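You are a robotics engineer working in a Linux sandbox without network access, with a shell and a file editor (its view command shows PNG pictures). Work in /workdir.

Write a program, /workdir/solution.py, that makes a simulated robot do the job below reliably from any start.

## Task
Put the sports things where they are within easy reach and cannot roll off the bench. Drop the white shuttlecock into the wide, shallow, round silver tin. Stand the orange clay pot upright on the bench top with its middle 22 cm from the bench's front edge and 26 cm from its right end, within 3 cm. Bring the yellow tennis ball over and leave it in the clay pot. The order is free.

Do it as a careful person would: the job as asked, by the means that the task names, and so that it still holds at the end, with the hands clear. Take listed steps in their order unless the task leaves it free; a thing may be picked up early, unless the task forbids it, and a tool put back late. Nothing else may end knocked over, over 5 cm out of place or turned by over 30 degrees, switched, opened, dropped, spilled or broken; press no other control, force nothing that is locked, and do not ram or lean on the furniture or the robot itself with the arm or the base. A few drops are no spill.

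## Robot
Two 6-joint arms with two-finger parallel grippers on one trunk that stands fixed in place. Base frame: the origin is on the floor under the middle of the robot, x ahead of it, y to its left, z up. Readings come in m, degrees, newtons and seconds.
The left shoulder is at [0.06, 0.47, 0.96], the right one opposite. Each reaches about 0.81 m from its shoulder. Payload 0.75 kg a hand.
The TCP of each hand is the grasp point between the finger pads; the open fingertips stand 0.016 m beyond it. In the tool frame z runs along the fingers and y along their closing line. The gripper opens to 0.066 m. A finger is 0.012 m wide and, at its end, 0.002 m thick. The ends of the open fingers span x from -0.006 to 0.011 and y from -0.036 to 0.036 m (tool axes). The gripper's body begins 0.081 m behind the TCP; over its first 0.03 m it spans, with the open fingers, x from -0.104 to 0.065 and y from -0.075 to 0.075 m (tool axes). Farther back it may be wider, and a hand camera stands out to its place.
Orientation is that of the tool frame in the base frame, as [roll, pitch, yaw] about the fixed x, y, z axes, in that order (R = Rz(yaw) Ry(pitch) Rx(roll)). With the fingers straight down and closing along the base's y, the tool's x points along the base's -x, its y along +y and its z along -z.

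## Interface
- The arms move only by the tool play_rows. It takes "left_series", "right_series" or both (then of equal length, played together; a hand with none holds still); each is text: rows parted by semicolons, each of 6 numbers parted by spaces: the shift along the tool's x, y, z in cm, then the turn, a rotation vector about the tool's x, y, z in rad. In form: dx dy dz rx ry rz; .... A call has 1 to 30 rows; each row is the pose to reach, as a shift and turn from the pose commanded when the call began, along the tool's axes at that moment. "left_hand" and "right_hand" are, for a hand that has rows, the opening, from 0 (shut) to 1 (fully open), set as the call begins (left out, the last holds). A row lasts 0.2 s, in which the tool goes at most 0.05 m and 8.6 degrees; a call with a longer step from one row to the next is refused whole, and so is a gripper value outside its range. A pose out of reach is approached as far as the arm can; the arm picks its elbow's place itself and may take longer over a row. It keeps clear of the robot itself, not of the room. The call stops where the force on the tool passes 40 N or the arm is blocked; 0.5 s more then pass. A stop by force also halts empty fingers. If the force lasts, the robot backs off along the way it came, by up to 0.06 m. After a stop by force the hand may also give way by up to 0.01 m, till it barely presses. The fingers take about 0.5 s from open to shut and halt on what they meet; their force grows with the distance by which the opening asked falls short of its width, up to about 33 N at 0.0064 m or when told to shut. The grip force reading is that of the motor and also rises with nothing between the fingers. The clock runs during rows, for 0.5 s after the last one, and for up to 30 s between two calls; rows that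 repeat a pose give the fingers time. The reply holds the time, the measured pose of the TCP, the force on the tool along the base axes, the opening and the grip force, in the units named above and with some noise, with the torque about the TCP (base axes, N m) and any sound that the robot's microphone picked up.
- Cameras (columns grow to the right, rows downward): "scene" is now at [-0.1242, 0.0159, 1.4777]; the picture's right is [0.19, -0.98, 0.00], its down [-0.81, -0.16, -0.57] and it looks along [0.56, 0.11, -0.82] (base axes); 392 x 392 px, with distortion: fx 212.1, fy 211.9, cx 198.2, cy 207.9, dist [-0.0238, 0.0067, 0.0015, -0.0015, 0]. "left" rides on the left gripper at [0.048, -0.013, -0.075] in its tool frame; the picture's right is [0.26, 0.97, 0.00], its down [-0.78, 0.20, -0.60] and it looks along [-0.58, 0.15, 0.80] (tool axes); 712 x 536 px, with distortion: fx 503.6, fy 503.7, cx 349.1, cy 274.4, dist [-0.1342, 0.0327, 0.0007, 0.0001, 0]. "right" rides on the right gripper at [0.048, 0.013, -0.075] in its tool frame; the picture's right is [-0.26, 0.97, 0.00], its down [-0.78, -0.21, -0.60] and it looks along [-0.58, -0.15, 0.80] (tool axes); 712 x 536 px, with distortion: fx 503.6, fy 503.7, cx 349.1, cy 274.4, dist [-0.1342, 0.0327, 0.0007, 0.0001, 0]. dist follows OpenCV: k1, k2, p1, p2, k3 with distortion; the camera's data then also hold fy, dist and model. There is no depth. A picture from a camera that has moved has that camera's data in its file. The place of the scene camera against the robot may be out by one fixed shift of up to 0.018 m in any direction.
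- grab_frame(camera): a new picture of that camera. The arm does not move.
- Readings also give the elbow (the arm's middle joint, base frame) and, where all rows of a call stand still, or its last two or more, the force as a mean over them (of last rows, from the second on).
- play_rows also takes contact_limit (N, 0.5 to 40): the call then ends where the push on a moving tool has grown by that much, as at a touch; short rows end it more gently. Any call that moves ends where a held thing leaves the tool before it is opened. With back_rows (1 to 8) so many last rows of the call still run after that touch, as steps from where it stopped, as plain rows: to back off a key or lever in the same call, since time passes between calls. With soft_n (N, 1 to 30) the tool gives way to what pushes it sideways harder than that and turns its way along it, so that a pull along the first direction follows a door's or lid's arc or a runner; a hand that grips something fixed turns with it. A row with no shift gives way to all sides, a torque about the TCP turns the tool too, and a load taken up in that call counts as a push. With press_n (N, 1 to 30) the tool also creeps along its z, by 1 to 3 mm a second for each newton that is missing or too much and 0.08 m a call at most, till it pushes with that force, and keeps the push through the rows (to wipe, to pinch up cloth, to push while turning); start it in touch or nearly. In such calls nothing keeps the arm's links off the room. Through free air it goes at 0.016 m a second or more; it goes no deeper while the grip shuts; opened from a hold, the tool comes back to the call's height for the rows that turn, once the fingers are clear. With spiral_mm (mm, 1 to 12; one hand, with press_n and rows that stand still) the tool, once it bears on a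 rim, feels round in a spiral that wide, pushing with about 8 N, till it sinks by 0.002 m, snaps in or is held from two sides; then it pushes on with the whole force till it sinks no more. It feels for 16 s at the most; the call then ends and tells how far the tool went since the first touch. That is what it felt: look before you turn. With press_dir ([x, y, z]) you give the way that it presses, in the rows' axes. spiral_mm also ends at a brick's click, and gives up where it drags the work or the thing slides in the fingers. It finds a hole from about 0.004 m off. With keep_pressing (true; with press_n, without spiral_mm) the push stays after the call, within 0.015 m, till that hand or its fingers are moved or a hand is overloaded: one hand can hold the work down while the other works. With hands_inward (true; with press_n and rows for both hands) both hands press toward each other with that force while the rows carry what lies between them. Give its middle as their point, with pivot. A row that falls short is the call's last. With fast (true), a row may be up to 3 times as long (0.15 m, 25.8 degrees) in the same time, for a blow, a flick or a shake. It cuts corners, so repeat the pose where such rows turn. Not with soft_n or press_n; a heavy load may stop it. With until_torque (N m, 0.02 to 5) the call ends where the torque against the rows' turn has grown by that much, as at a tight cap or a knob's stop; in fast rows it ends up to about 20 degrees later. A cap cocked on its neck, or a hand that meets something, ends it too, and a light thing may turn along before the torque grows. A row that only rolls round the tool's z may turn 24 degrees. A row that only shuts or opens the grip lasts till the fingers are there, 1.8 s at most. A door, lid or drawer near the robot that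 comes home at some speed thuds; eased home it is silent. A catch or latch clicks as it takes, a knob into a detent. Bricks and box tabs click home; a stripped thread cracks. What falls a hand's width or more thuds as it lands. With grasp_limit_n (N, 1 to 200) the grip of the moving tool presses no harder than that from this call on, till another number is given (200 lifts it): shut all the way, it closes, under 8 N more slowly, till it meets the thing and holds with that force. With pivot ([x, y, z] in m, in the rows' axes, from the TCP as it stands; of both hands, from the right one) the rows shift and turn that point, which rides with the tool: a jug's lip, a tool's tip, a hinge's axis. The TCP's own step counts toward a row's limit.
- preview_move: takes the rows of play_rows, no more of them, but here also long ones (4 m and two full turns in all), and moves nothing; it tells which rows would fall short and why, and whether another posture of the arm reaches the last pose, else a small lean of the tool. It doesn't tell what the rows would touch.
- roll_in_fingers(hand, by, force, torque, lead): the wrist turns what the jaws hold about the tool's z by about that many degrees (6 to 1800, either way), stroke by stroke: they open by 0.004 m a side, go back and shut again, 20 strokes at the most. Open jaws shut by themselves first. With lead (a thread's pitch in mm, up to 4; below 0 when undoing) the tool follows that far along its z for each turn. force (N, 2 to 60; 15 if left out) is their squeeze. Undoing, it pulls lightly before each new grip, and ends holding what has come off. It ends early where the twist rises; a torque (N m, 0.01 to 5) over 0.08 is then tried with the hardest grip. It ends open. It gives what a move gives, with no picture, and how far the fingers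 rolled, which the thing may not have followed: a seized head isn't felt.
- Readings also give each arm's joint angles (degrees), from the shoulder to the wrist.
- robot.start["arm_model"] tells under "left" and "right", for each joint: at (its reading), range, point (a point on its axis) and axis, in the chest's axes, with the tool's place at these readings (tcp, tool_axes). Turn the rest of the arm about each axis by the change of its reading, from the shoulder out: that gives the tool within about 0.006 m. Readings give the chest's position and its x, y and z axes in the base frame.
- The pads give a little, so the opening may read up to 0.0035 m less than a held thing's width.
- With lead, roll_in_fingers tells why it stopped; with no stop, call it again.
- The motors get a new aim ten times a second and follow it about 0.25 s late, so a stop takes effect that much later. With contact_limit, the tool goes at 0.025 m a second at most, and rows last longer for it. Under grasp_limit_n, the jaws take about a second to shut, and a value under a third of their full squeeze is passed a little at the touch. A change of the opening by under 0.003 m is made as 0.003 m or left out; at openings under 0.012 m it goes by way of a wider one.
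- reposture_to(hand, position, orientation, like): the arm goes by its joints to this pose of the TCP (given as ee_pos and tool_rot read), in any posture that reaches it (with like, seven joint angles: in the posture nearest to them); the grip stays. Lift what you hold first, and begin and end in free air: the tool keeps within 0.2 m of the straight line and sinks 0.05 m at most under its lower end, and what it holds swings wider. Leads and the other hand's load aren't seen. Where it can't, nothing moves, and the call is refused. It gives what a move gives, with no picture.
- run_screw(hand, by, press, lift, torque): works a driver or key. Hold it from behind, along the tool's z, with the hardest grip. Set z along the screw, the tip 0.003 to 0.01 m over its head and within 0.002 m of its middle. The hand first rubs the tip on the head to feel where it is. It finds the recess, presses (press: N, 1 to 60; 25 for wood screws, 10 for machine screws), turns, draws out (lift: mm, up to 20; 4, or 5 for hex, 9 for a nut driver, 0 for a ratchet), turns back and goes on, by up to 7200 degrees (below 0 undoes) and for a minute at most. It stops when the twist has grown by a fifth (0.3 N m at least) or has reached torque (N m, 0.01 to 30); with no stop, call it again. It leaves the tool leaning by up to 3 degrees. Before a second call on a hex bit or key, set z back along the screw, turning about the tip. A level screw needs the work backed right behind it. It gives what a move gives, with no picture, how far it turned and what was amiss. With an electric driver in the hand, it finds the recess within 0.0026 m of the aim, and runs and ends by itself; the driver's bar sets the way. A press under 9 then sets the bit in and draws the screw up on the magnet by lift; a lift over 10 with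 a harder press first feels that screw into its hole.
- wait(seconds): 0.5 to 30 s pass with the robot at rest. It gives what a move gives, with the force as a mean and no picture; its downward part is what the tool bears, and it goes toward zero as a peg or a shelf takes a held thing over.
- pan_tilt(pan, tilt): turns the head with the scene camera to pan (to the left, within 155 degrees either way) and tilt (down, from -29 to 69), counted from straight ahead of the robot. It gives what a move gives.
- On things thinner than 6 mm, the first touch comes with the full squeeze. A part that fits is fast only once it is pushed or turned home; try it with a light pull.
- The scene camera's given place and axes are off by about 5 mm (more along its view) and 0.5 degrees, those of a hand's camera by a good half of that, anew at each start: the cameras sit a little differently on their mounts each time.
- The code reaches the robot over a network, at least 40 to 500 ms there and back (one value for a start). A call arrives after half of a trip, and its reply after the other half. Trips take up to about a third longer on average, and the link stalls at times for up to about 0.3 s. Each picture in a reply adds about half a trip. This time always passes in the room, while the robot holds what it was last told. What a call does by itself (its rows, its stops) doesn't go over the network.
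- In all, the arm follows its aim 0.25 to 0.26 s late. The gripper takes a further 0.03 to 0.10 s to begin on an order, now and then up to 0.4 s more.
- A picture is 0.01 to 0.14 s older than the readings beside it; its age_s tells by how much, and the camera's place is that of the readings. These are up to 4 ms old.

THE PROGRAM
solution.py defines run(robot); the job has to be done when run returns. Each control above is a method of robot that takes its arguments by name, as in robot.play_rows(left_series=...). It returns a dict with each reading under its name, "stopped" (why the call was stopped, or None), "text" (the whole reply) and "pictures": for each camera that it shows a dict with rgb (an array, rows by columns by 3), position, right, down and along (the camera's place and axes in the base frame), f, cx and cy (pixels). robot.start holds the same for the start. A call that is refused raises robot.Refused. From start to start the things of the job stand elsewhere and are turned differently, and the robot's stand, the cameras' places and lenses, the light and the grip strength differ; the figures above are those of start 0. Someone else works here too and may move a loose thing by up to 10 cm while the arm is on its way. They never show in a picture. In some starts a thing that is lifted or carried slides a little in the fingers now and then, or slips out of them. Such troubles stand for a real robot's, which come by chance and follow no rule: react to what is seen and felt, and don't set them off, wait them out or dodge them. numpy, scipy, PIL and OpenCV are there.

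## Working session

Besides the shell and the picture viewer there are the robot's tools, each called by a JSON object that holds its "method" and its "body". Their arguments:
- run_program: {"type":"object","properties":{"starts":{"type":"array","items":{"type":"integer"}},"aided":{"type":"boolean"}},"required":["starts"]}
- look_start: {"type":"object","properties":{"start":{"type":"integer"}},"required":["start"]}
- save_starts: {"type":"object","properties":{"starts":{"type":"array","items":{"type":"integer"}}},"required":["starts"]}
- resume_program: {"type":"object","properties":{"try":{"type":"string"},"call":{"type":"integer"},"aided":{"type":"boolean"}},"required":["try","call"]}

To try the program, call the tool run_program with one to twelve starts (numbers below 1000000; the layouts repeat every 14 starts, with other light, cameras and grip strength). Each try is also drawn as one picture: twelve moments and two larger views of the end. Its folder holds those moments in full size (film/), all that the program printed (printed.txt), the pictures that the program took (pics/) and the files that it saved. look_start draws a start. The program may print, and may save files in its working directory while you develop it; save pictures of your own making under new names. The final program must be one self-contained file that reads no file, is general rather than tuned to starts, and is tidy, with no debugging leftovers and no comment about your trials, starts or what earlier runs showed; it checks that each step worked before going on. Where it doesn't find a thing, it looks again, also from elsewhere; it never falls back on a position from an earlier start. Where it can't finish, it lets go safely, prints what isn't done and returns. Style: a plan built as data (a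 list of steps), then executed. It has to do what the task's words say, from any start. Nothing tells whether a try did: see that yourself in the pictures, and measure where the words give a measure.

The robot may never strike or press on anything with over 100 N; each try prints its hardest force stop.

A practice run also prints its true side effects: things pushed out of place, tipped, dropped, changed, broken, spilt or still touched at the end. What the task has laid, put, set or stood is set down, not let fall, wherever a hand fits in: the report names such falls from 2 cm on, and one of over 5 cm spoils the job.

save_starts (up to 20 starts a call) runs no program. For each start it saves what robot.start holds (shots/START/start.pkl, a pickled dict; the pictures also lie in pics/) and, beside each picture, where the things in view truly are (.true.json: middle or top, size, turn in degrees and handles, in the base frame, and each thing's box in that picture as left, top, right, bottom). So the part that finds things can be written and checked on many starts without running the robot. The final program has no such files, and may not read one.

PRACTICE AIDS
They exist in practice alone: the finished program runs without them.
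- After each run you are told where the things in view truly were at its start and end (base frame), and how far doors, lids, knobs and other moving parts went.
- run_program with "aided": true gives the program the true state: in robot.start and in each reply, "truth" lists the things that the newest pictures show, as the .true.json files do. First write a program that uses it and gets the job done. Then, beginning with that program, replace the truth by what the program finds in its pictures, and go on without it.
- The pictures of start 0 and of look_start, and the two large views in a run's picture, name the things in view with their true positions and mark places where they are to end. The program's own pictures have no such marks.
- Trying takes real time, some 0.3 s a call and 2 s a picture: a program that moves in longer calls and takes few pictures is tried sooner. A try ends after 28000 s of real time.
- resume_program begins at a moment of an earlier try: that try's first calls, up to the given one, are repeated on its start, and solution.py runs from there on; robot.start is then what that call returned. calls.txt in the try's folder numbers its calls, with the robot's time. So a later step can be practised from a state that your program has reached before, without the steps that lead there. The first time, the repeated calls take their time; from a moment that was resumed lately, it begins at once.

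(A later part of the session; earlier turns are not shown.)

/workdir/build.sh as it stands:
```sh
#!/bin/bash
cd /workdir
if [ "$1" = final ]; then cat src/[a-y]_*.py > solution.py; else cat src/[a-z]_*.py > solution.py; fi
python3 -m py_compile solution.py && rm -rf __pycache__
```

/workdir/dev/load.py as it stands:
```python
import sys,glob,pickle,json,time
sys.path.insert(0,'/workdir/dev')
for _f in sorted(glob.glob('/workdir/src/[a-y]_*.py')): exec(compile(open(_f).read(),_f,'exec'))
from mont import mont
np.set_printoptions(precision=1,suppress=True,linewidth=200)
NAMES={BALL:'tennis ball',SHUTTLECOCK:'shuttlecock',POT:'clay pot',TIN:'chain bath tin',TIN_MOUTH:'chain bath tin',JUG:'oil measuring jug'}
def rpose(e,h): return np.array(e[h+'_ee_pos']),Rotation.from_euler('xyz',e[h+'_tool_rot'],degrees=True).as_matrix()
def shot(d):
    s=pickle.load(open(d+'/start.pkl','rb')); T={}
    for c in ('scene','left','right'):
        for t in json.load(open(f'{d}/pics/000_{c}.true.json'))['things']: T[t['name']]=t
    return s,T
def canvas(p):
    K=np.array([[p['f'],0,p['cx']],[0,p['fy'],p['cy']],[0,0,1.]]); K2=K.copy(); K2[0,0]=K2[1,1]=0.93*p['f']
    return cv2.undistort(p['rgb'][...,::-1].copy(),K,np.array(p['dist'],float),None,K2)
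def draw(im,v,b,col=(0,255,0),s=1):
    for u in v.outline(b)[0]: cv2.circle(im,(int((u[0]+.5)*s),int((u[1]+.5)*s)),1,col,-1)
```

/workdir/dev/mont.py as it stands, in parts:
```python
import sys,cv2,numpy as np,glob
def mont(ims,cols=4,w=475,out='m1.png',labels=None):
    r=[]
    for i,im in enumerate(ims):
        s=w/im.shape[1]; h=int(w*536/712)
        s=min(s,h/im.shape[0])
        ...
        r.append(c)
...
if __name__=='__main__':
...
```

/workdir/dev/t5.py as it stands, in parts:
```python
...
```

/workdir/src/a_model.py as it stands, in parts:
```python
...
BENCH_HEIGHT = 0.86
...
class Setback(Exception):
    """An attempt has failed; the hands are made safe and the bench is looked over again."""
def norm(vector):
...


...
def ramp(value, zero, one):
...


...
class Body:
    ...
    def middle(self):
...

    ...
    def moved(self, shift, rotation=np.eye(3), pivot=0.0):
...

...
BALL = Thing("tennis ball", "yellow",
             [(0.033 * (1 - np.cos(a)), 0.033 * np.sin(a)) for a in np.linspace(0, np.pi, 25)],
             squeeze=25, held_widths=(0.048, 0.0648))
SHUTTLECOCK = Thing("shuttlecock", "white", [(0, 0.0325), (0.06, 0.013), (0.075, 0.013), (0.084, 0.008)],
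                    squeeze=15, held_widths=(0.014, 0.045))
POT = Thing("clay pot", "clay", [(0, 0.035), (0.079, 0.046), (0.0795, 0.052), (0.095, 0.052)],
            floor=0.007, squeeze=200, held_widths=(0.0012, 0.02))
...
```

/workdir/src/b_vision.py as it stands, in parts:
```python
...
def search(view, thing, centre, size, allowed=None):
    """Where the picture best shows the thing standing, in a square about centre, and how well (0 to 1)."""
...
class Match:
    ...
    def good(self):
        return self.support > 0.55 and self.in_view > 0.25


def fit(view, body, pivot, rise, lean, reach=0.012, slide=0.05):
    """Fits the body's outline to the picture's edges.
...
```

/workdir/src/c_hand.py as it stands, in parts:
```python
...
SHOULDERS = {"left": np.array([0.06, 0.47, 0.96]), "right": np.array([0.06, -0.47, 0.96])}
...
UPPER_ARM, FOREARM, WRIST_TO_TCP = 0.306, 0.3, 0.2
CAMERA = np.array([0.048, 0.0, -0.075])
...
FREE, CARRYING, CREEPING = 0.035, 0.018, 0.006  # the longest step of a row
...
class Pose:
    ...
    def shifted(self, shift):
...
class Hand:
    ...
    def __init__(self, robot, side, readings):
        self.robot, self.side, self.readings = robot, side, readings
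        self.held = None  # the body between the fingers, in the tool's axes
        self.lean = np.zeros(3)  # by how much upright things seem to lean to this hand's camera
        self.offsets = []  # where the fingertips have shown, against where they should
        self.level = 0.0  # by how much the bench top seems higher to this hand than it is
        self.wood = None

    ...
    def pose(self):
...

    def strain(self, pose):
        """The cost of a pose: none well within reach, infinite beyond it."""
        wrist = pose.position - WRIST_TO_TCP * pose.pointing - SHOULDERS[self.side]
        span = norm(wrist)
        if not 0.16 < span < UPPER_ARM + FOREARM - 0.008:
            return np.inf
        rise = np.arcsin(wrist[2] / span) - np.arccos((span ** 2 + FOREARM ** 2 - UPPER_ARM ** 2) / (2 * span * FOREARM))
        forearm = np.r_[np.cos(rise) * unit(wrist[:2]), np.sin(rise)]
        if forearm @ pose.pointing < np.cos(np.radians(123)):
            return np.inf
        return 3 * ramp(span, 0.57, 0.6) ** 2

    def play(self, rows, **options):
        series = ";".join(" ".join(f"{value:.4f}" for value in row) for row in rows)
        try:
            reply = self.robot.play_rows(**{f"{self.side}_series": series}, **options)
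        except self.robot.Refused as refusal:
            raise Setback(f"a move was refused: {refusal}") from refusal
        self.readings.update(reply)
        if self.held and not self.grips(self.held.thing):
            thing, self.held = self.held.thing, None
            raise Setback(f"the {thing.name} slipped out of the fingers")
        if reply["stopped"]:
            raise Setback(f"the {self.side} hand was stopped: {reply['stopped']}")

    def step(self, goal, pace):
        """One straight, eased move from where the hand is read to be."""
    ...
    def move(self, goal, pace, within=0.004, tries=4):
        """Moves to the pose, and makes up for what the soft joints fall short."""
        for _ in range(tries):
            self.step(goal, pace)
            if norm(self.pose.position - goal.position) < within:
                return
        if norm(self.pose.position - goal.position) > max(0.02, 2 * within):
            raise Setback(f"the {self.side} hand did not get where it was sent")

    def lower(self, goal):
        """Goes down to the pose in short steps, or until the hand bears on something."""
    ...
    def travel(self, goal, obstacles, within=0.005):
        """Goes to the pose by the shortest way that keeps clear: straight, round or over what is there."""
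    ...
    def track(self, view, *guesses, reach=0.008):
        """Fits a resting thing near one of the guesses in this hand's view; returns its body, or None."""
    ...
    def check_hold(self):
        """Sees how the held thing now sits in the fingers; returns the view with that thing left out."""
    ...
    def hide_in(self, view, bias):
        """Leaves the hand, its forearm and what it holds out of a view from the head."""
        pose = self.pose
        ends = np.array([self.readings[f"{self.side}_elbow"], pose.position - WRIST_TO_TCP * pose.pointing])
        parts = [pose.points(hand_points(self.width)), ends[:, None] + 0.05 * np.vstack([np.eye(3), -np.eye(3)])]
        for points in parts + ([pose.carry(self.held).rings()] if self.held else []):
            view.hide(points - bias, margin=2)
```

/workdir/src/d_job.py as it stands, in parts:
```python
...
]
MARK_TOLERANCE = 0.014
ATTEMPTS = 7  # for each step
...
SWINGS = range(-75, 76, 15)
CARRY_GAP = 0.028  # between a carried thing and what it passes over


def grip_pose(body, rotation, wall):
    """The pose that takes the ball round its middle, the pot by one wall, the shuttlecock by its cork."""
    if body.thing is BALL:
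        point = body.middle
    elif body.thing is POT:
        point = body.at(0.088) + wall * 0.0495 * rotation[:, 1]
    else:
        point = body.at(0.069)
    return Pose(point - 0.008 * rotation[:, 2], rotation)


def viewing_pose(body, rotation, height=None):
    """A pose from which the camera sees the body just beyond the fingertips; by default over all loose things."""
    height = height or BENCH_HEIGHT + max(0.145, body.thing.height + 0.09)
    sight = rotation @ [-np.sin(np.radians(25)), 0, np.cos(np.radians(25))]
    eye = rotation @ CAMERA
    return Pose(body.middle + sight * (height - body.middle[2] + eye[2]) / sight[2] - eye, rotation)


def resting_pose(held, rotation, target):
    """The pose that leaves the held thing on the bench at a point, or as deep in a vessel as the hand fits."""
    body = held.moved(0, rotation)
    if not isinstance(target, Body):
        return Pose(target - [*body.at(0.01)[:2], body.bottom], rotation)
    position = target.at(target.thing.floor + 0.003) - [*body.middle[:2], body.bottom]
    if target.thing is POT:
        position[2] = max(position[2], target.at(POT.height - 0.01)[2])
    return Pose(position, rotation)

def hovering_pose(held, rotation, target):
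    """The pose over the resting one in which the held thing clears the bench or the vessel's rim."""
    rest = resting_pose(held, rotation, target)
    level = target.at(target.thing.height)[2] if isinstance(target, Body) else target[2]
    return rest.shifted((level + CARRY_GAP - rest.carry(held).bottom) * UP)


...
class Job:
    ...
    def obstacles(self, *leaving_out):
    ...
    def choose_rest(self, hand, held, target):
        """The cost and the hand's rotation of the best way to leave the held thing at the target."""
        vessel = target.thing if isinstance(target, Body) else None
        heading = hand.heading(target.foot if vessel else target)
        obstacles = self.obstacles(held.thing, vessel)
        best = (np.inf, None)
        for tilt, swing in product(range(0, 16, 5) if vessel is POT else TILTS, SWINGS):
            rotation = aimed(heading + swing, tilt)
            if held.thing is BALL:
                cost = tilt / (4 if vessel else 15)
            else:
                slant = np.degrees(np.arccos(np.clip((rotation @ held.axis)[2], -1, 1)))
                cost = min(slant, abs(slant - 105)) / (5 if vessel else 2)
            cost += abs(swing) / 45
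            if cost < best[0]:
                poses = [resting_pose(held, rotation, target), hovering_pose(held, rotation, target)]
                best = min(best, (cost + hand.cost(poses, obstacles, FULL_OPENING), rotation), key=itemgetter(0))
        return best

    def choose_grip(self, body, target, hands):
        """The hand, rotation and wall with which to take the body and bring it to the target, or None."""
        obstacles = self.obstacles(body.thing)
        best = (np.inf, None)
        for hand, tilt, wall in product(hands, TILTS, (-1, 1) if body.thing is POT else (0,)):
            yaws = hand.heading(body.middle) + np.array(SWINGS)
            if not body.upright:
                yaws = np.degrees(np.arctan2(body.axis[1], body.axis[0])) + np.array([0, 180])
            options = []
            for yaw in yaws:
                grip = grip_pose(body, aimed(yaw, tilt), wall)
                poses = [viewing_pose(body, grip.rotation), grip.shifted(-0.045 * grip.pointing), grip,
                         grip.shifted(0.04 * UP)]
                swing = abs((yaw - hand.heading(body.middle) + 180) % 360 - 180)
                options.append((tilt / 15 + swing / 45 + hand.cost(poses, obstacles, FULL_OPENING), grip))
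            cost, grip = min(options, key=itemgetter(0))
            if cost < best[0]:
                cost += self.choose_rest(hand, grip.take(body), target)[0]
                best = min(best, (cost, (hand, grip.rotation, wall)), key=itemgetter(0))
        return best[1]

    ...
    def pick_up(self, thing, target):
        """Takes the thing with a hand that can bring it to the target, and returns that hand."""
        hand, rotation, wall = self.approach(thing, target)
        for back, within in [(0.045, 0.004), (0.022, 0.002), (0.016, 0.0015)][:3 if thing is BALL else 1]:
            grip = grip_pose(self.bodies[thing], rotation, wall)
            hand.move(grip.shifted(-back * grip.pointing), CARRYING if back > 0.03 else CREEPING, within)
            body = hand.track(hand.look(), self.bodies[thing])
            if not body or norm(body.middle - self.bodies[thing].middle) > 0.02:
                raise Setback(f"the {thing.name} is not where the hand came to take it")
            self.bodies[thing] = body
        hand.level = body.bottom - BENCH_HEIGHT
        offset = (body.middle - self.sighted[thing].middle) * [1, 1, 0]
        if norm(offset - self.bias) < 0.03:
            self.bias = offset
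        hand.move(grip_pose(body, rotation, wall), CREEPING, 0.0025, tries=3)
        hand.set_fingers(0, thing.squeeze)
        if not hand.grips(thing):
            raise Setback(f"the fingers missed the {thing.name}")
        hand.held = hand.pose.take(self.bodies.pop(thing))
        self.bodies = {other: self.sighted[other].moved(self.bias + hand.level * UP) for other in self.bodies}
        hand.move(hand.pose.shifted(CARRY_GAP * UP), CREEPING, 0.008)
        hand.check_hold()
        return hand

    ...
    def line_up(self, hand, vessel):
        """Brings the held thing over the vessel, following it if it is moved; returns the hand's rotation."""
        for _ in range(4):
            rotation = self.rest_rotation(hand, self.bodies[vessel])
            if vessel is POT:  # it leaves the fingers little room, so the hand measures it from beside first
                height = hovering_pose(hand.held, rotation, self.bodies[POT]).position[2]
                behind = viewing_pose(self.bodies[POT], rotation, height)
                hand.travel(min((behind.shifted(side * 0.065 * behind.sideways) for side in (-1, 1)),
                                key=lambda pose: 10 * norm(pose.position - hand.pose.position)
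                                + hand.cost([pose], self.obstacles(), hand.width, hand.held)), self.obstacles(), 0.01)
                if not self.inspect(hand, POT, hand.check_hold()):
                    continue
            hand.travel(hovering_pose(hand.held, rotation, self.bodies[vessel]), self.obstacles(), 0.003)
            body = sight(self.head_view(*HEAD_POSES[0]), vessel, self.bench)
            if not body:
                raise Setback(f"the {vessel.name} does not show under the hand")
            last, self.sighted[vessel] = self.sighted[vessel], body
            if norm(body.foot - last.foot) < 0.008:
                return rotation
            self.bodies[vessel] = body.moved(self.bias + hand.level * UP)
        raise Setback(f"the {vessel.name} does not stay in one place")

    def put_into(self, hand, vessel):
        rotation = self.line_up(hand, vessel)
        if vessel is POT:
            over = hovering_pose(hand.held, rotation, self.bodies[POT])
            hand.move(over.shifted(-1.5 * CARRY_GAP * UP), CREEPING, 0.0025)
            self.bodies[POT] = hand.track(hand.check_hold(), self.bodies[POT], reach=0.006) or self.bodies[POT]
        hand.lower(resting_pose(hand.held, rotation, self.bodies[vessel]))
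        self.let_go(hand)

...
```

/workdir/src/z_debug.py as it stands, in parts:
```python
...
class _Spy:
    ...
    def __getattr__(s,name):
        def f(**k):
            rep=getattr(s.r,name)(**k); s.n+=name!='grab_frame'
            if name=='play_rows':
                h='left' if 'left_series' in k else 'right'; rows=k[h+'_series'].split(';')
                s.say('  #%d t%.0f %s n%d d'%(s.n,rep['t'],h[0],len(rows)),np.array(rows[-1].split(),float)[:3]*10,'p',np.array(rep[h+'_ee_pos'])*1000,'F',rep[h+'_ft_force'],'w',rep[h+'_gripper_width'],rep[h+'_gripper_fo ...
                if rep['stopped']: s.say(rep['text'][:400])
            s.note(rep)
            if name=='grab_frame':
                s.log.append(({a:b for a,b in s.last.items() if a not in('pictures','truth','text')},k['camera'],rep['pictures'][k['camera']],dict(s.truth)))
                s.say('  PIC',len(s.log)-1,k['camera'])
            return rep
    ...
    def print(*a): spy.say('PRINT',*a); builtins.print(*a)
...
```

```bash
cd /workdir && cat > dev/grips.py <<'EOF'
import sys,re,glob
import numpy as np
def vec(s): return np.array([float(x) for x in re.findall(r'-?\d+\.?\d*',s)])
for d in sorted(sum((glob.glob(f'/workdir/runs/{a}*') for a in sys.argv[2:]),[])):
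    L=open(d+'/trace.txt').read().split('\n'); key=sys.argv[1]; choice='';fit=None
    for i,l in enumerate(L):
        if 'choice' in l: choice=l.strip()[7:]
        if l.startswith('    fit') and 'held' not in l and 'err' in l and float(re.search(r'sup (\S+)',l)[1])>.55: fit=l
        if l.startswith('> pick_up'): pick=True; moved=[]
        if 'TRUTH '+key in l and 'pick' in dir() and pick: moved.append(l.split(key)[1])
        m=re.match(r'  #(\d+) t\d+ . n6 d \[0. 0. 0.\] p (\[.*?\]) F (\[.*?\]) w (\S+) (\S+)',l)
        if m and pick and fit and key in fit:
            pick=False
            at=vec(re.search(r' at (\[.*?\])',fit)[1]); err=vec(re.search(r' err (\[.*?\])',fit)[1])
            nxt=[]
            for x in L[i+1:]:
                if x.startswith('> let_go') or x.startswith('PRINT'): break
                if 'TRUTH '+key in x: nxt.append(int(x.split()[-1]))
            print(d[-8:],choice,'| tcp-at',np.round(vec(m[2])-at,1),'err',err,'w',m[4],m[5],'tilts',nxt[:1]+nxt[1::max(1,len(nxt)//5)],'pre',len(moved))
EOF
for k in "clay pot" "tennis ball" shuttlecock; do echo $k; python3 dev/grips.py "$k" 008; done; grep -v LYING runs/008_start201/trace.txt | sed -n '/attempt tennis/,$p' | grep "clay pot\|PIC" | cut -c1-140
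```

```text
clay pot
start196 right tilt 25 yaw 34 -1 | tcp-at [ 24.5 -41.2  45.6] err [-3.8 -2.9  5.2] w 0.011 25.0 tilts [1, 11, 15, 5, 6, 4] pre 0
start196 right tilt 40 yaw 16 0 | tcp-at [-111.5  -77.4   -4.4] err [-8.1  2.   3.5] w 0.066 0.0 tilts [] pre 0
start196 right tilt 0 yaw 57 0 | tcp-at [-1.6 -3.2 36.8] err [-4.2 -1.5  6.5] w 0.0616 0.0 tilts [0] pre 0
start197 right tilt 20 yaw 32 -1 | tcp-at [ 12.  -48.9  92.7] err [-3.1  1.8  0.4] w 0.0659 0.0 tilts [] pre 1
start197 right tilt 0 yaw 34 -1 | tcp-at [ 25.8 -41.5  45.2] err [ 1.5 -3.9  1.7] w 0.0094 20.9 tilts [1, 18, 18, 19, 18, 18, 10, 3] pre 0
start197 right tilt 0 yaw 93 0 | tcp-at [-1.9 -1.8 39.1] err [ 3.4 -2.7  1.2] w 0.0651 0.0 tilts [0, 0, 19, 19, 18, 2] pre 0
start197 right tilt 0 yaw 46 -1 | tcp-at [ 33.9 -35.1  42.6] err [ 1.7 -4.   2.1] w 0.0101 20.8 tilts [0, 16, 19, 19, 19, 19, 18, 7, 2] pre 0
start198 right tilt 5 yaw 24 -1 | tcp-at [ 19.9 -45.3  47.1] err [ 1.7 -0.3  0.9] w 0.01 33.1 tilts [0, 16, 7, 12, 4, 4, 3] pre 0
start198 right tilt 15 yaw 62 0 | tcp-at [-3.1 -4.4 38.9] err [-3.2  0.2  1.6] w 0.0622 0.2 tilts [1, 15, 20, 26, 26, 23] pre 0
start198 right tilt 0 yaw 45 -1 | tcp-at [ 33.9 -34.8  45.7] err [-0.3  2.2  1.4] w 0.01 33.8 tilts [1, 15, 20, 26, 26, 23] pre 0
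start198 right tilt 0 yaw 37 -1 | tcp-at [ 28.8 -39.4  45.7] err [0.7 1.  0.5] w 0.0118 33.0 tilts [0, 16, 17, 20, 16, 3] pre 0
start200 right tilt 15 yaw 34 -1 | tcp-at [ 26.1 -41.9  46.4] err [-0.1 -1.1  1.9] w 0.0106 25.2 tilts [0, 16, 25, 26, 26, 26] pre 0
start200 right tilt 10 yaw 48 -1 | tcp-at [ 34.2 -32.   46.9] err [-0.6 -0.3  2.6] w 0.0102 25.1 tilts [17, 24, 24, 18, 4, 1] pre 0
start200 right tilt 25 yaw 33 0 | tcp-at [-124.1  -75.4   -6.5] err [-2.6  1.5  1.3] w 0.066 0.1 tilts [] pre 0
start200 right tilt 0 yaw 56 0 | tcp-at [-0.1 -2.3 40.3] err [-2.2  1.5  3.2] w 0.0634 0.1 tilts [] pre 0
start201 right tilt 15 yaw 21 -1 | tcp-at [ 18.4 -46.5  58.7] err [ 0.8  1.2 -0.9] w 0.0046 20.3 tilts [1, 3, 2, 1, 1, 1, 1] pre 0
start201 right tilt 5 yaw 55 0 | tcp-at [-9.1 -1.4 29.4] err [11.  12.2  8.9] w 0.0621 0.0 tilts [] pre 1
start202 right tilt 0 yaw 39 -1 | tcp-at [ 28.7 -37.7  45.6] err [ 0.5 -0.7  4.3] w 0.0047 32.1 tilts [1, 2, 2, 1, 0, 0, 0, 0, 0] pre 0
start202 right tilt 40 yaw -8 0 | tcp-at [-1.5 -1.9 34.7] err [-0.7 -2.1  5. ] w 0.0655 0.1 tilts [1, 1, 2, 1, 1, 1] pre 0
start202 right tilt 0 yaw 48 -1 | tcp-at [ 36.7 -33.2  45.5] err [ 1.  -1.1  4.2] w 0.0046 31.5 tilts [1, 1, 2, 1, 1, 1] pre 0
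tennis ball
start196 right tilt 40 yaw 16 0 | tcp-at [-4.  -0.7  5.3] err [-2.1 -4.1  0.6] w 0.0602 23.9 tilts [4, 4, 4, 12, 19, 28, 35] pre 1
start196 right tilt 0 yaw 57 0 | tcp-at [-0.1 -0.9  5.5] err [-4.   0.1  4.1] w 0.0602 24.1 tilts [43, 40, 29, 31, 30, 30] pre 0
start197 right tilt 0 yaw 93 0 | tcp-at [ 1.8 -1.2  5.4] err [ 4.9 -0.7 -0.2] w 0.0608 20.7 tilts [20, 21, 20, 20, 20, 20, 20] pre 5
start198 right tilt 15 yaw 62 0 | tcp-at [-1.9 -2.8  4.3] err [-2.1  0.4  1.7] w 0.0605 19.9 tilts [8, 9, 12, 19, 21, 22, 22, 22] pre 1
start200 right tilt 25 yaw 33 0 | tcp-at [-2.   0.8  5. ] err [ 0.1 -1.7  0.7] w 0.0601 23.8 tilts [17, 19, 18, 20, 23, 27, 30] pre 2
start200 right tilt 0 yaw 56 0 | tcp-at [ 0.5 -0.7  4.8] err [-3.6  2.2  0.8] w 0.0604 24.0 tilts [43, 41, 31, 33, 33, 33, 32, 32] pre 2
start201 right tilt 5 yaw 55 0 | tcp-at [-1.7 -0.1  6.7] err [ 2.2  6.4 -3.1] w 0.061 19.3 tilts [31, 31, 31, 31, 31, 31, 31, 31] pre 4
start202 right tilt 40 yaw -8 0 | tcp-at [-4.1  2.2  5.9] err [-0.6 -2.7 -0.6] w 0.0599 22.3 tilts [6, 6, 38, 43, 46, 45] pre 1
shuttlecock
start196 left tilt 0 yaw -24 0 | tcp-at [ 0.9 -1.4 33.7] err [-5.4  3.9  4.2] w 0.0244 13.3 tilts [1, 1, 2, 1, 1, 1, 2, 1] pre 0
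start197 left tilt 15 yaw -52 0 | tcp-at [-1.3  2.2 32.6] err [-2.2  0.9  2.6] w 0.0265 12.5 tilts [1, 1, 2, 1, 1, 0, 1] pre 0
start198 left tilt 25 yaw -38 0 | tcp-at [-16.8  12.3  74.9] err [-5.  11.  -2.1] w 0.066 0.1 tilts [0, 1, 3, 2, 2, 3] pre 1
start198 left tilt 25 yaw -77 0 | tcp-at [-3.6  3.1 31. ] err [ 0.2  5.6 -1.2] w 0.0295 12.2 tilts [0, 1, 3, 2, 2, 3] pre 0
start200 left tilt 5 yaw -40 0 | tcp-at [-0.7  1.  31.8] err [-1.2 -2.6 -1.9] w 0.0317 13.7 tilts [1, 0, 2, 1, 0, 0, 1] pre 0
start201 left tilt 20 yaw -47 0 | tcp-at [-10.6  11.9  79.2] err [-2.7  6.  -0.8] w 0.066 0.0 tilts [2, 0, 3, 0, 0, 0, 1] pre 1
start201 left tilt 20 yaw -54 0 | tcp-at [-1.1  1.5 32.1] err [ 0.5  4.  -1.5] w 0.0304 13.6 tilts [2, 0, 3, 0, 0, 0, 1] pre 0
start202 left tilt 20 yaw -56 0 | tcp-at [-1.4  3.  31.7] err [-2.4  3.5 -0.2] w 0.0295 12.2 tilts [1, 1, 3, 1, 0, 1, 1, 1] pre 0
> attempt tennis ball into the clay pot
  PIC 14 right
  PIC 15 right
  PIC 16 right
  PIC 17 right
  PIC 18 right
  PIC 19 right
    search clay pot [ 434.7 -160.9] 0.32
    fit clay pot   sup 0.97 view 0.26 at [ 412.1 -122.9  905.5] chg [1.5 6.  1.1] lean [ 0.6 -0.6] err [ 1.1 12.1 -1.5]
    fit clay pot   sup 0.00 view 0.26 at [ 434.7 -160.9  904.4] chg [0. 0. 0.] lean [0. 0.] err [ 23.7 -25.9  -2.6]
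  PIC 20 scene
    search clay pot [ 427.6 -144.6] 0.67
    fit clay pot   sup 0.98 view 0.76 at [ 423.  -141.2  907.5] chg [-4.5  3.5  0. ] lean [0. 0.] err [12.  -6.2  0.5]
  PIC 21 right
    fit clay pot   sup 0.00 view 0.28 at [ 412.1 -122.9  905.5] chg [0. 0. 0.] lean [0. 0.] err [ 1.1 12.1 -1.5]
      TRUTH clay pot [0.41, -0.13, 0.908] tilt 2
  PIC 22 scene
    search clay pot [ 419.6 -136.6] 0.43
    fit clay pot   sup 1.00 view 1.00 at [ 422.5 -136.2  907.5] chg [2.9 0.5 0. ] lean [0. 0.] err [12.5 -7.2  0.5]
```

```bash
cd /workdir && cat > dev/t6.py <<'EOF'
exec(open('/workdir/dev/load.py').read())
D=[]
for run in sorted(glob.glob('runs/00[78]*')):
    log,fits=pickle.load(open(run+'/log.pkl','rb'))
    for e,cam,p,T in log:
        for h in('left','right'):
            P,Rm=rpose(e,h); sp=norm(P-0.2*Rm[:,2]-SHOULDERS[h]); D.append((sp,norm(np.array(e[h+'_ft_force'])),e[h+'_joint angles'][2],e[h+'_joint angles'][3]))
D=np.array(D)
for lo in np.arange(0.3,0.61,0.01):
    m=(D[:,0]>=lo)&(D[:,0]<lo+0.01)
    if m.any(): print('%.2f'%lo,m.sum(),'maxF %.0f'%D[m,1].max(),'j3',D[m,3].mean().round())
EOF
python3 dev/t6.py; cat runs/008*/trace.txt | grep -o "F \[[^]]*\]" | tr -d 'F[],' | awk '{f=sqrt($1*$1+$2*$2+$3*$3); print int(f)}' | sort -n | tail -8; head -c 1500 runs/008_start202/calls.txt
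```

```text
0.31 1 maxF 7 j3 128.0
0.32 2 maxF 8 j3 126.0
0.33 1 maxF 7 j3 124.0
0.34 1 maxF 6 j3 121.0
0.35 2 maxF 6 j3 119.0
0.36 4 maxF 15 j3 117.0
0.37 1 maxF 7 j3 115.0
0.38 3 maxF 14 j3 112.0
0.39 2 maxF 15 j3 110.0
0.40 3 maxF 15 j3 107.0
0.41 3 maxF 9 j3 105.0
0.42 261 maxF 16 j3 102.0
0.43 5 maxF 14 j3 100.0
0.44 5 maxF 15 j3 96.0
0.45 8 maxF 20 j3 94.0
0.46 4 maxF 17 j3 92.0
0.47 1 maxF 18 j3 88.0
0.48 2 maxF 22 j3 83.0
0.49 2 maxF 14 j3 82.0
0.50 7 maxF 19 j3 78.0
0.51 8 maxF 26 j3 75.0
0.52 13 maxF 24 j3 71.0
0.53 17 maxF 25 j3 68.0
0.54 10 maxF 27 j3 63.0
0.55 23 maxF 27 j3 58.0
0.56 30 maxF 30 j3 54.0
0.57 6 maxF 32 j3 48.0
0.58 6 maxF 34 j3 42.0
0.59 1 maxF 34 j3 36.0
32
32
33
33
34
34
34
36
1 4.5 s play_rows
2 7.5 s play_rows
3 8.7 s pan_tilt
4 8.8 s grab_frame
5 14.9 s play_rows
6 14.9 s grab_frame
7 17.9 s play_rows
8 18.0 s grab_frame
9 21.2 s play_rows
10 22.5 s play_rows
11 26.1 s play_rows
12 28.3 s play_rows
13 29.9 s play_rows
14 29.9 s grab_frame
15 32.1 s play_rows
16 33.9 s play_rows
17 35.7 s play_rows
18 37.5 s play_rows
19 39.5 s play_rows
20 40.5 s play_rows
21 40.6 s grab_frame
22 42.4 s play_rows
23 43.8 s play_rows
24 45.2 s play_rows
25 46.6 s play_rows
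26 48.0 s play_rows
27 49.4 s play_rows
28 50.8 s play_rows
29 53.2 s play_rows
30 55.8 s play_rows
31 58.0 s play_rows
32 59.8 s play_rows
33 61.8 s play_rows
34 66.3 s play_rows
35 66.3 s grab_frame
36 71.1 s play_rows
37 71.2 s grab_frame
38 73.9 s play_rows
39 74.0 s grab_frame
40 78.0 s play_rows
41 78.1 s grab_frame
42 82.5 s play_rows
43 82.6 s grab_frame
44 85.4 s play_rows
45 86.4 s play_rows
46 87.4 s play_rows
47 87.5 s grab_frame
48 90.5 s play_rows
49 91.9 s play_rows
50 92.9 s play_rows
51 95.1 s play_rows
52 97.3 s play_rows
53 98.7 s play_rows
54 98.8 s grab_frame
55 100.8 s play_rows
56 102.3 s play_rows
57 102.4 s grab_frame
58 104.0 s play_rows
59 105.3 s play_rows
60 106.5 s play_rows
61 107.5 s play_rows
62 110.4 s play_rows
63 113.0 s play_rows
64 114.8 s play_rows
65 117.2 s play_rows
66 120.9 s play_rows
67 121.0 s grab_frame
68 127.5 s play_rows
69 127.6 s grab_frame
70 132.2 s play_rows
71 132.2 s grab_frame
72 134.7 s play_rows
73 134.8 s grab_frame
74 136.3 s play_ro
```

```bash
cd /workdir && python3 - <<'EOF'
p='src/c_hand.py'; s=open(p).read()
def rep(a,b):
    global s
    assert s.count(a)==1,(a,s.count(a)); s=s.replace(a,b)
rep('''        self.level = 0.0 ''','''        self.reach = 0.592  # of the wrist; the straighter the arm, the more its friction reads as force
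        self.level = 0.0 ''')
rep('''    def strain(self, pose):
        """The cost of a pose: none well within reach, infinite beyond it."""
        wrist = pose.position - WRIST_TO_TCP * pose.pointing - SHOULDERS[self.side]
        span = norm(wrist)
        if not 0.16 < span < UPPER_ARM + FOREARM - 0.008:
''','''    def wrist(self, pose):
        """Where the wrist is in that pose, from the shoulder."""
        return pose.position - WRIST_TO_TCP * pose.pointing - SHOULDERS[self.side]

    def strain(self, pose):
        """The cost of a pose: none well within reach, infinite beyond it."""
        wrist = self.wrist(pose)
        span = norm(wrist)
        if not 0.16 < span < self.reach:
''')
rep("return 3 * ramp(span, 0.57, 0.6) ** 2","return 4 * ramp(span, self.reach - 0.055, self.reach) ** 2")
rep('''        if reply["stopped"]:
''','''        if reply["stopped"]:
            if norm(self.wrist(self.pose)) > self.reach - 0.05:
                self.reach = max(self.reach - 0.015, 0.545)
''')
rep('''        """Moves to the pose, and makes up for what the soft joints fall short."""
        for _ in range(tries):
            self.step(goal, pace)
            if norm(self.pose.position - goal.position) < within:
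                return
        if norm(self.pose.position - goal.position) > max(0.02, 2 * within):
''','''        """Moves to the pose, and makes up for what the soft joints fall short; within may be one for each tool axis."""
        for _ in range(tries):
            self.step(goal, pace)
            if norm((self.pose.position - goal.position) @ goal.rotation / within) < 1:
                return
        if norm(self.pose.position - goal.position) > max(0.02, 2 * np.max(within)):
''')
rep('''        ends = np.array([self.readings[f"{self.side}_elbow"], pose.position - WRIST_TO_TCP * pose.pointing])
''','''        ends = np.array([self.readings[f"{self.side}_elbow"], SHOULDERS[self.side] + self.wrist(pose)])
''')
open(p,'w').write(s)

p='src/b_vision.py'; s=open(p).read()
rep("self.in_view > 0.25","self.in_view > 0.18")
open(p,'w').write(s)

p='src/d_job.py'; s=open(p).read()
rep("MARK_TOLERANCE = 0.014","MARK_TOLERANCE = 0.017")
i=s.index("def grip_pose"); j=s.index("def hovering_pose")
s=s[:i]+'''def grip_pose(body, rotation, wall):
    """The pose that takes the ball round its middle, the pot by its collar, the shuttlecock by its cork."""
    if body.thing is POT:  # the fingertips stay above the ledge inside, on which the pot would hang askew
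        return Pose(body.at(0.085) + rotation @ [-0.008, wall * 0.0495, -0.016], rotation)
    return Pose((body.middle if body.thing is BALL else body.at(0.069)) - 0.008 * rotation[:, 2], rotation)


def viewing_pose(body, rotation):
    """A pose over all loose things from which the camera sees the body just beyond the fingertips."""
    height = BENCH_HEIGHT + max(0.145, body.thing.height + 0.09)
    line = rotation @ [-np.sin(np.radians(25)), 0, np.cos(np.radians(25))]
    eye = rotation @ CAMERA
    return Pose(body.middle + line * (height - body.middle[2] + eye[2]) / line[2] - eye, rotation)


def resting_pose(held, rotation, target):
    """The pose that leaves the held thing on the bench at a point, or as deep in a vessel as the fingers fit."""
    body = held.moved(0, rotation)
    if not isinstance(target, Body):
        return Pose(target - [*body.at(0.01)[:2], body.bottom], rotation)
    if target.thing is POT:
        centre = (body.middle + rotation @ [0.004, 0, -0.025]) / 2
        return Pose(target.at(POT.height - 0.007 + 0.018 * norm(rotation[:2, 2])) - centre * [1, 1, 0], rotation)
    return Pose(target.at(target.thing.floor + 0.003) - [*body.middle[:2], body.bottom], rotation)


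'''+s[j:]
rep('''def hovering_pose(held, rotation, target):''','''def hovering_pose(held, rotation, target, gap=CARRY_GAP):''')
rep("(level + CARRY_GAP - rest","(level + gap - rest")
rep("range(0, 16, 5) if vessel is POT","range(0, 26, 5) if vessel is POT")
rep('''        for back, within in [(0.045, 0.004), (0.022, 0.002), (0.016, 0.0015)][:3 if thing is BALL else 1]:
            grip = grip_pose(self.bodies[thing], rotation, wall)
            hand.move(grip.shifted(-back * grip.pointing), CARRYING if back > 0.03 else CREEPING, within)
''','''        for back, within in STAGES[thing]:
            grip = grip_pose(self.bodies[thing], rotation, wall)
            hand.move(grip.shifted(-back * grip.pointing), CARRYING if back > 0.03 else CREEPING, within)
            if not back:
                break
''')
rep('''        hand.move(grip_pose(body, rotation, wall), CREEPING, 0.0025, tries=3)
''','')
rep('''CARRY_GAP = 0.028 ''','''# The stops on the way into a grip: how far short of it, and how exactly along the tool's axes. The camera
# looks again at each. The ball is as wide as the open fingers.
STAGES = {
    SHUTTLECOCK: [(0.045, 0.005), (0, (0.004, 0.004, 0.003))],
    POT: [(0.05, 0.005), (0.02, 0.004), (0, (0.006, 0.006, 0.0025))],
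    BALL: [(0.045, 0.005), (0.024, (0.004, 0.002, 0.005)), (0.016, (0.004, 0.0015, 0.005)), (0, 0.004)],
}
CARRY_GAP = 0.028 ''')
i=s.index("            if vessel is POT:  # it leaves"); j=s.index("            hand.travel(hovering_pose(hand.held, rotation, self.bodies[vessel])")
s=s[:i]+s[j:]
rep("self.bodies[vessel]), self.obstacles(), 0.003)","self.bodies[vessel]), self.obstacles(), 0.006)")
i=s.index("        if vessel is POT:\n            over"); j=s.index("        hand.lower(resting_pose(hand.held, rotation, self.bodies[vessel]))")
s=s[:i]+'''        for gap in (0.003, -0.012) if vessel is POT else ():  # the pot leaves the fingers little room
            hand.move(hovering_pose(hand.held, rotation, self.bodies[POT], gap), CREEPING, (0.003, 0.003, 0.006))
            body = hand.track(hand.check_hold(), self.bodies[POT], reach=0.016)
            if not body:
                raise Setback("the clay pot does not show round the ball")
            self.bodies[POT] = body
'''+s[j:]
open(p,'w').write(s)

p='src/z_debug.py'; s=open(p).read()
rep("rep['stopped'] or ''","'s%.0f'%(1000*norm(np.array(rep[h+'_ee_pos'])-SHOULDERS[h]-0.2*Rotation.from_euler('xyz',rep[h+'_tool_rot'],degrees=True).as_matrix()[:,2])),rep['stopped'] or ''")
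open(p,'w').write(s)
EOF
./build.sh && python3 dev/t5.py
```

```text
 0 | l t 0 s  0 w 0 -> t 0 s -0 c0.0 | r t35 s  5 w-1 -> t35 s  5 c0.0 | r t50 s-45 w 0 -> t15 s  0 c5.0 0.7s
 1 | l t20 s -0 w 0 -> t20 s  0 c0.1 | r t30 s  5 w-1 -> t30 s  5 c0.0 | r t10 s-60 w 0 -> t 5 s  0 c2.4 0.8s
 2 | l t30 s  0 w 0 -> t30 s  0 c0.1 | r t15 s  5 w-1 -> t15 s  6 c0.0 | r t20 s -0 w 0 -> t 0 s  0 c0.2 0.7s
 3 | l t30 s  0 w 0 -> t30 s -0 c0.1 | r t 0 s  6 w-1 -> t 0 s  6 c0.0 | r t20 s-45 w 0 -> t 0 s  0 c0.2 0.7s
 4 | l t10 s  0 w 0 -> t10 s -0 c0.1 | r t25 s  5 w-1 -> t25 s  5 c0.0 | r t45 s-45 w 0 -> t15 s  0 c5.0 0.8s
 5 | l t25 s  0 w 0 -> t25 s  0 c0.1 | r t25 s -5 w 1 -> t25 s -6 c0.0 | r t20 s-45 w 0 -> t 0 s  0 c0.2 0.8s
 6 | l t25 s  0 w 0 -> t25 s  0 c0.0 | r t10 s -6 w 1 -> t10 s -5 c0.0 | r t40 s-60 w 0 -> t 5 s  0 c2.4 0.7s
 7 | l t25 s  0 w 0 -> t25 s -0 c0.0 | r t15 s  5 w-1 -> t15 s  6 c0.0 | r t 0 s 15 w 0 -> t 0 s  0 c0.2 0.6s
 8 | l t25 s  0 w 0 -> t25 s  0 c0.0 | r t10 s -6 w 1 -> t10 s -5 c0.0 | r t50 s  0 w 0 -> t 5 s  0 c2.4 0.6s
 9 | l t25 s -0 w 0 -> t25 s  0 c0.3 | r t35 s  5 w-1 -> t35 s  6 c0.0 | r t35 s  0 w 0 -> t 5 s  0 c2.4 0.9s
10 | l t25 s  0 w 0 -> t25 s  0 c0.0 | r t35 s -5 w 1 -> t35 s -5 c0.0 | r t45 s-30 w 0 -> t15 s  0 c5.0 0.9s
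11 | l t25 s 15 w 0 -> t25 s -0 c0.2 | r t30 s  5 w-1 -> t30 s  6 c0.0 | r t35 s-60 w 0 -> t 0 s  0 c0.2 0.8s
12 | l t20 s -0 w 0 -> t20 s -0 c0.3 | r t20 s -5 w 1 -> t20 s -5 c0.0 | r t25 s -0 w 0 -> t15 s  0 c5.0 0.8s
13 | l t10 s  0 w 0 -> t10 s  0 c0.0 | r t35 s  5 w-1 -> t35 s  6 c0.0 | r t30 s-15 w 0 -> t 5 s  0 c2.4 0.6s
```

```bash
cd /workdir && sed -i 's|options.append((tilt / 15 + swing / 45 + hand.cost(poses, obstacles, FULL_OPENING), grip))|awkward = tilt / 15 + 2 * ramp(tilt, 35, 50) + swing / 45\n                options.append((awkward + hand.cost(poses, obstacles, FULL_OPENING), grip))|' src/d_job.py && ./build.sh && python3 dev/t5.py | cut -d'|' -f4 | tr '\n' ';'
```

```text
 r t40 s-30 w 0 -> t15 s  0 c5.0 0.7s; r t10 s-60 w 0 -> t 5 s  0 c2.4 0.9s; r t20 s -0 w 0 -> t 0 s  0 c0.2 0.7s; r t20 s-45 w 0 -> t 0 s  0 c0.2 0.7s; r t30 s-30 w 0 -> t15 s  0 c5.0 0.7s; r t20 s-45 w 0 -> t 0 s  0 c0.2 0.7s; r t40 s-60 w 0 -> t 5 s  0 c2.4 0.6s; r t 0 s 15 w 0 -> t 0 s  0 c0.2 0.7s; r t50 s  0 w 0 -> t 5 s  0 c2.4 0.7s; r t35 s  0 w 0 -> t 5 s  0 c2.4 0.9s; r t40 s-30 w 0 -> t15 s  0 c5.0 1.0s; r t35 s-60 w 0 -> t 0 s  0 c0.2 0.8s; r t25 s -0 w 0 -> t15 s  0 c5.0 1.0s; r t30 s-15 w 0 -> t 5 s  0 c2.4 0.7s;
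```

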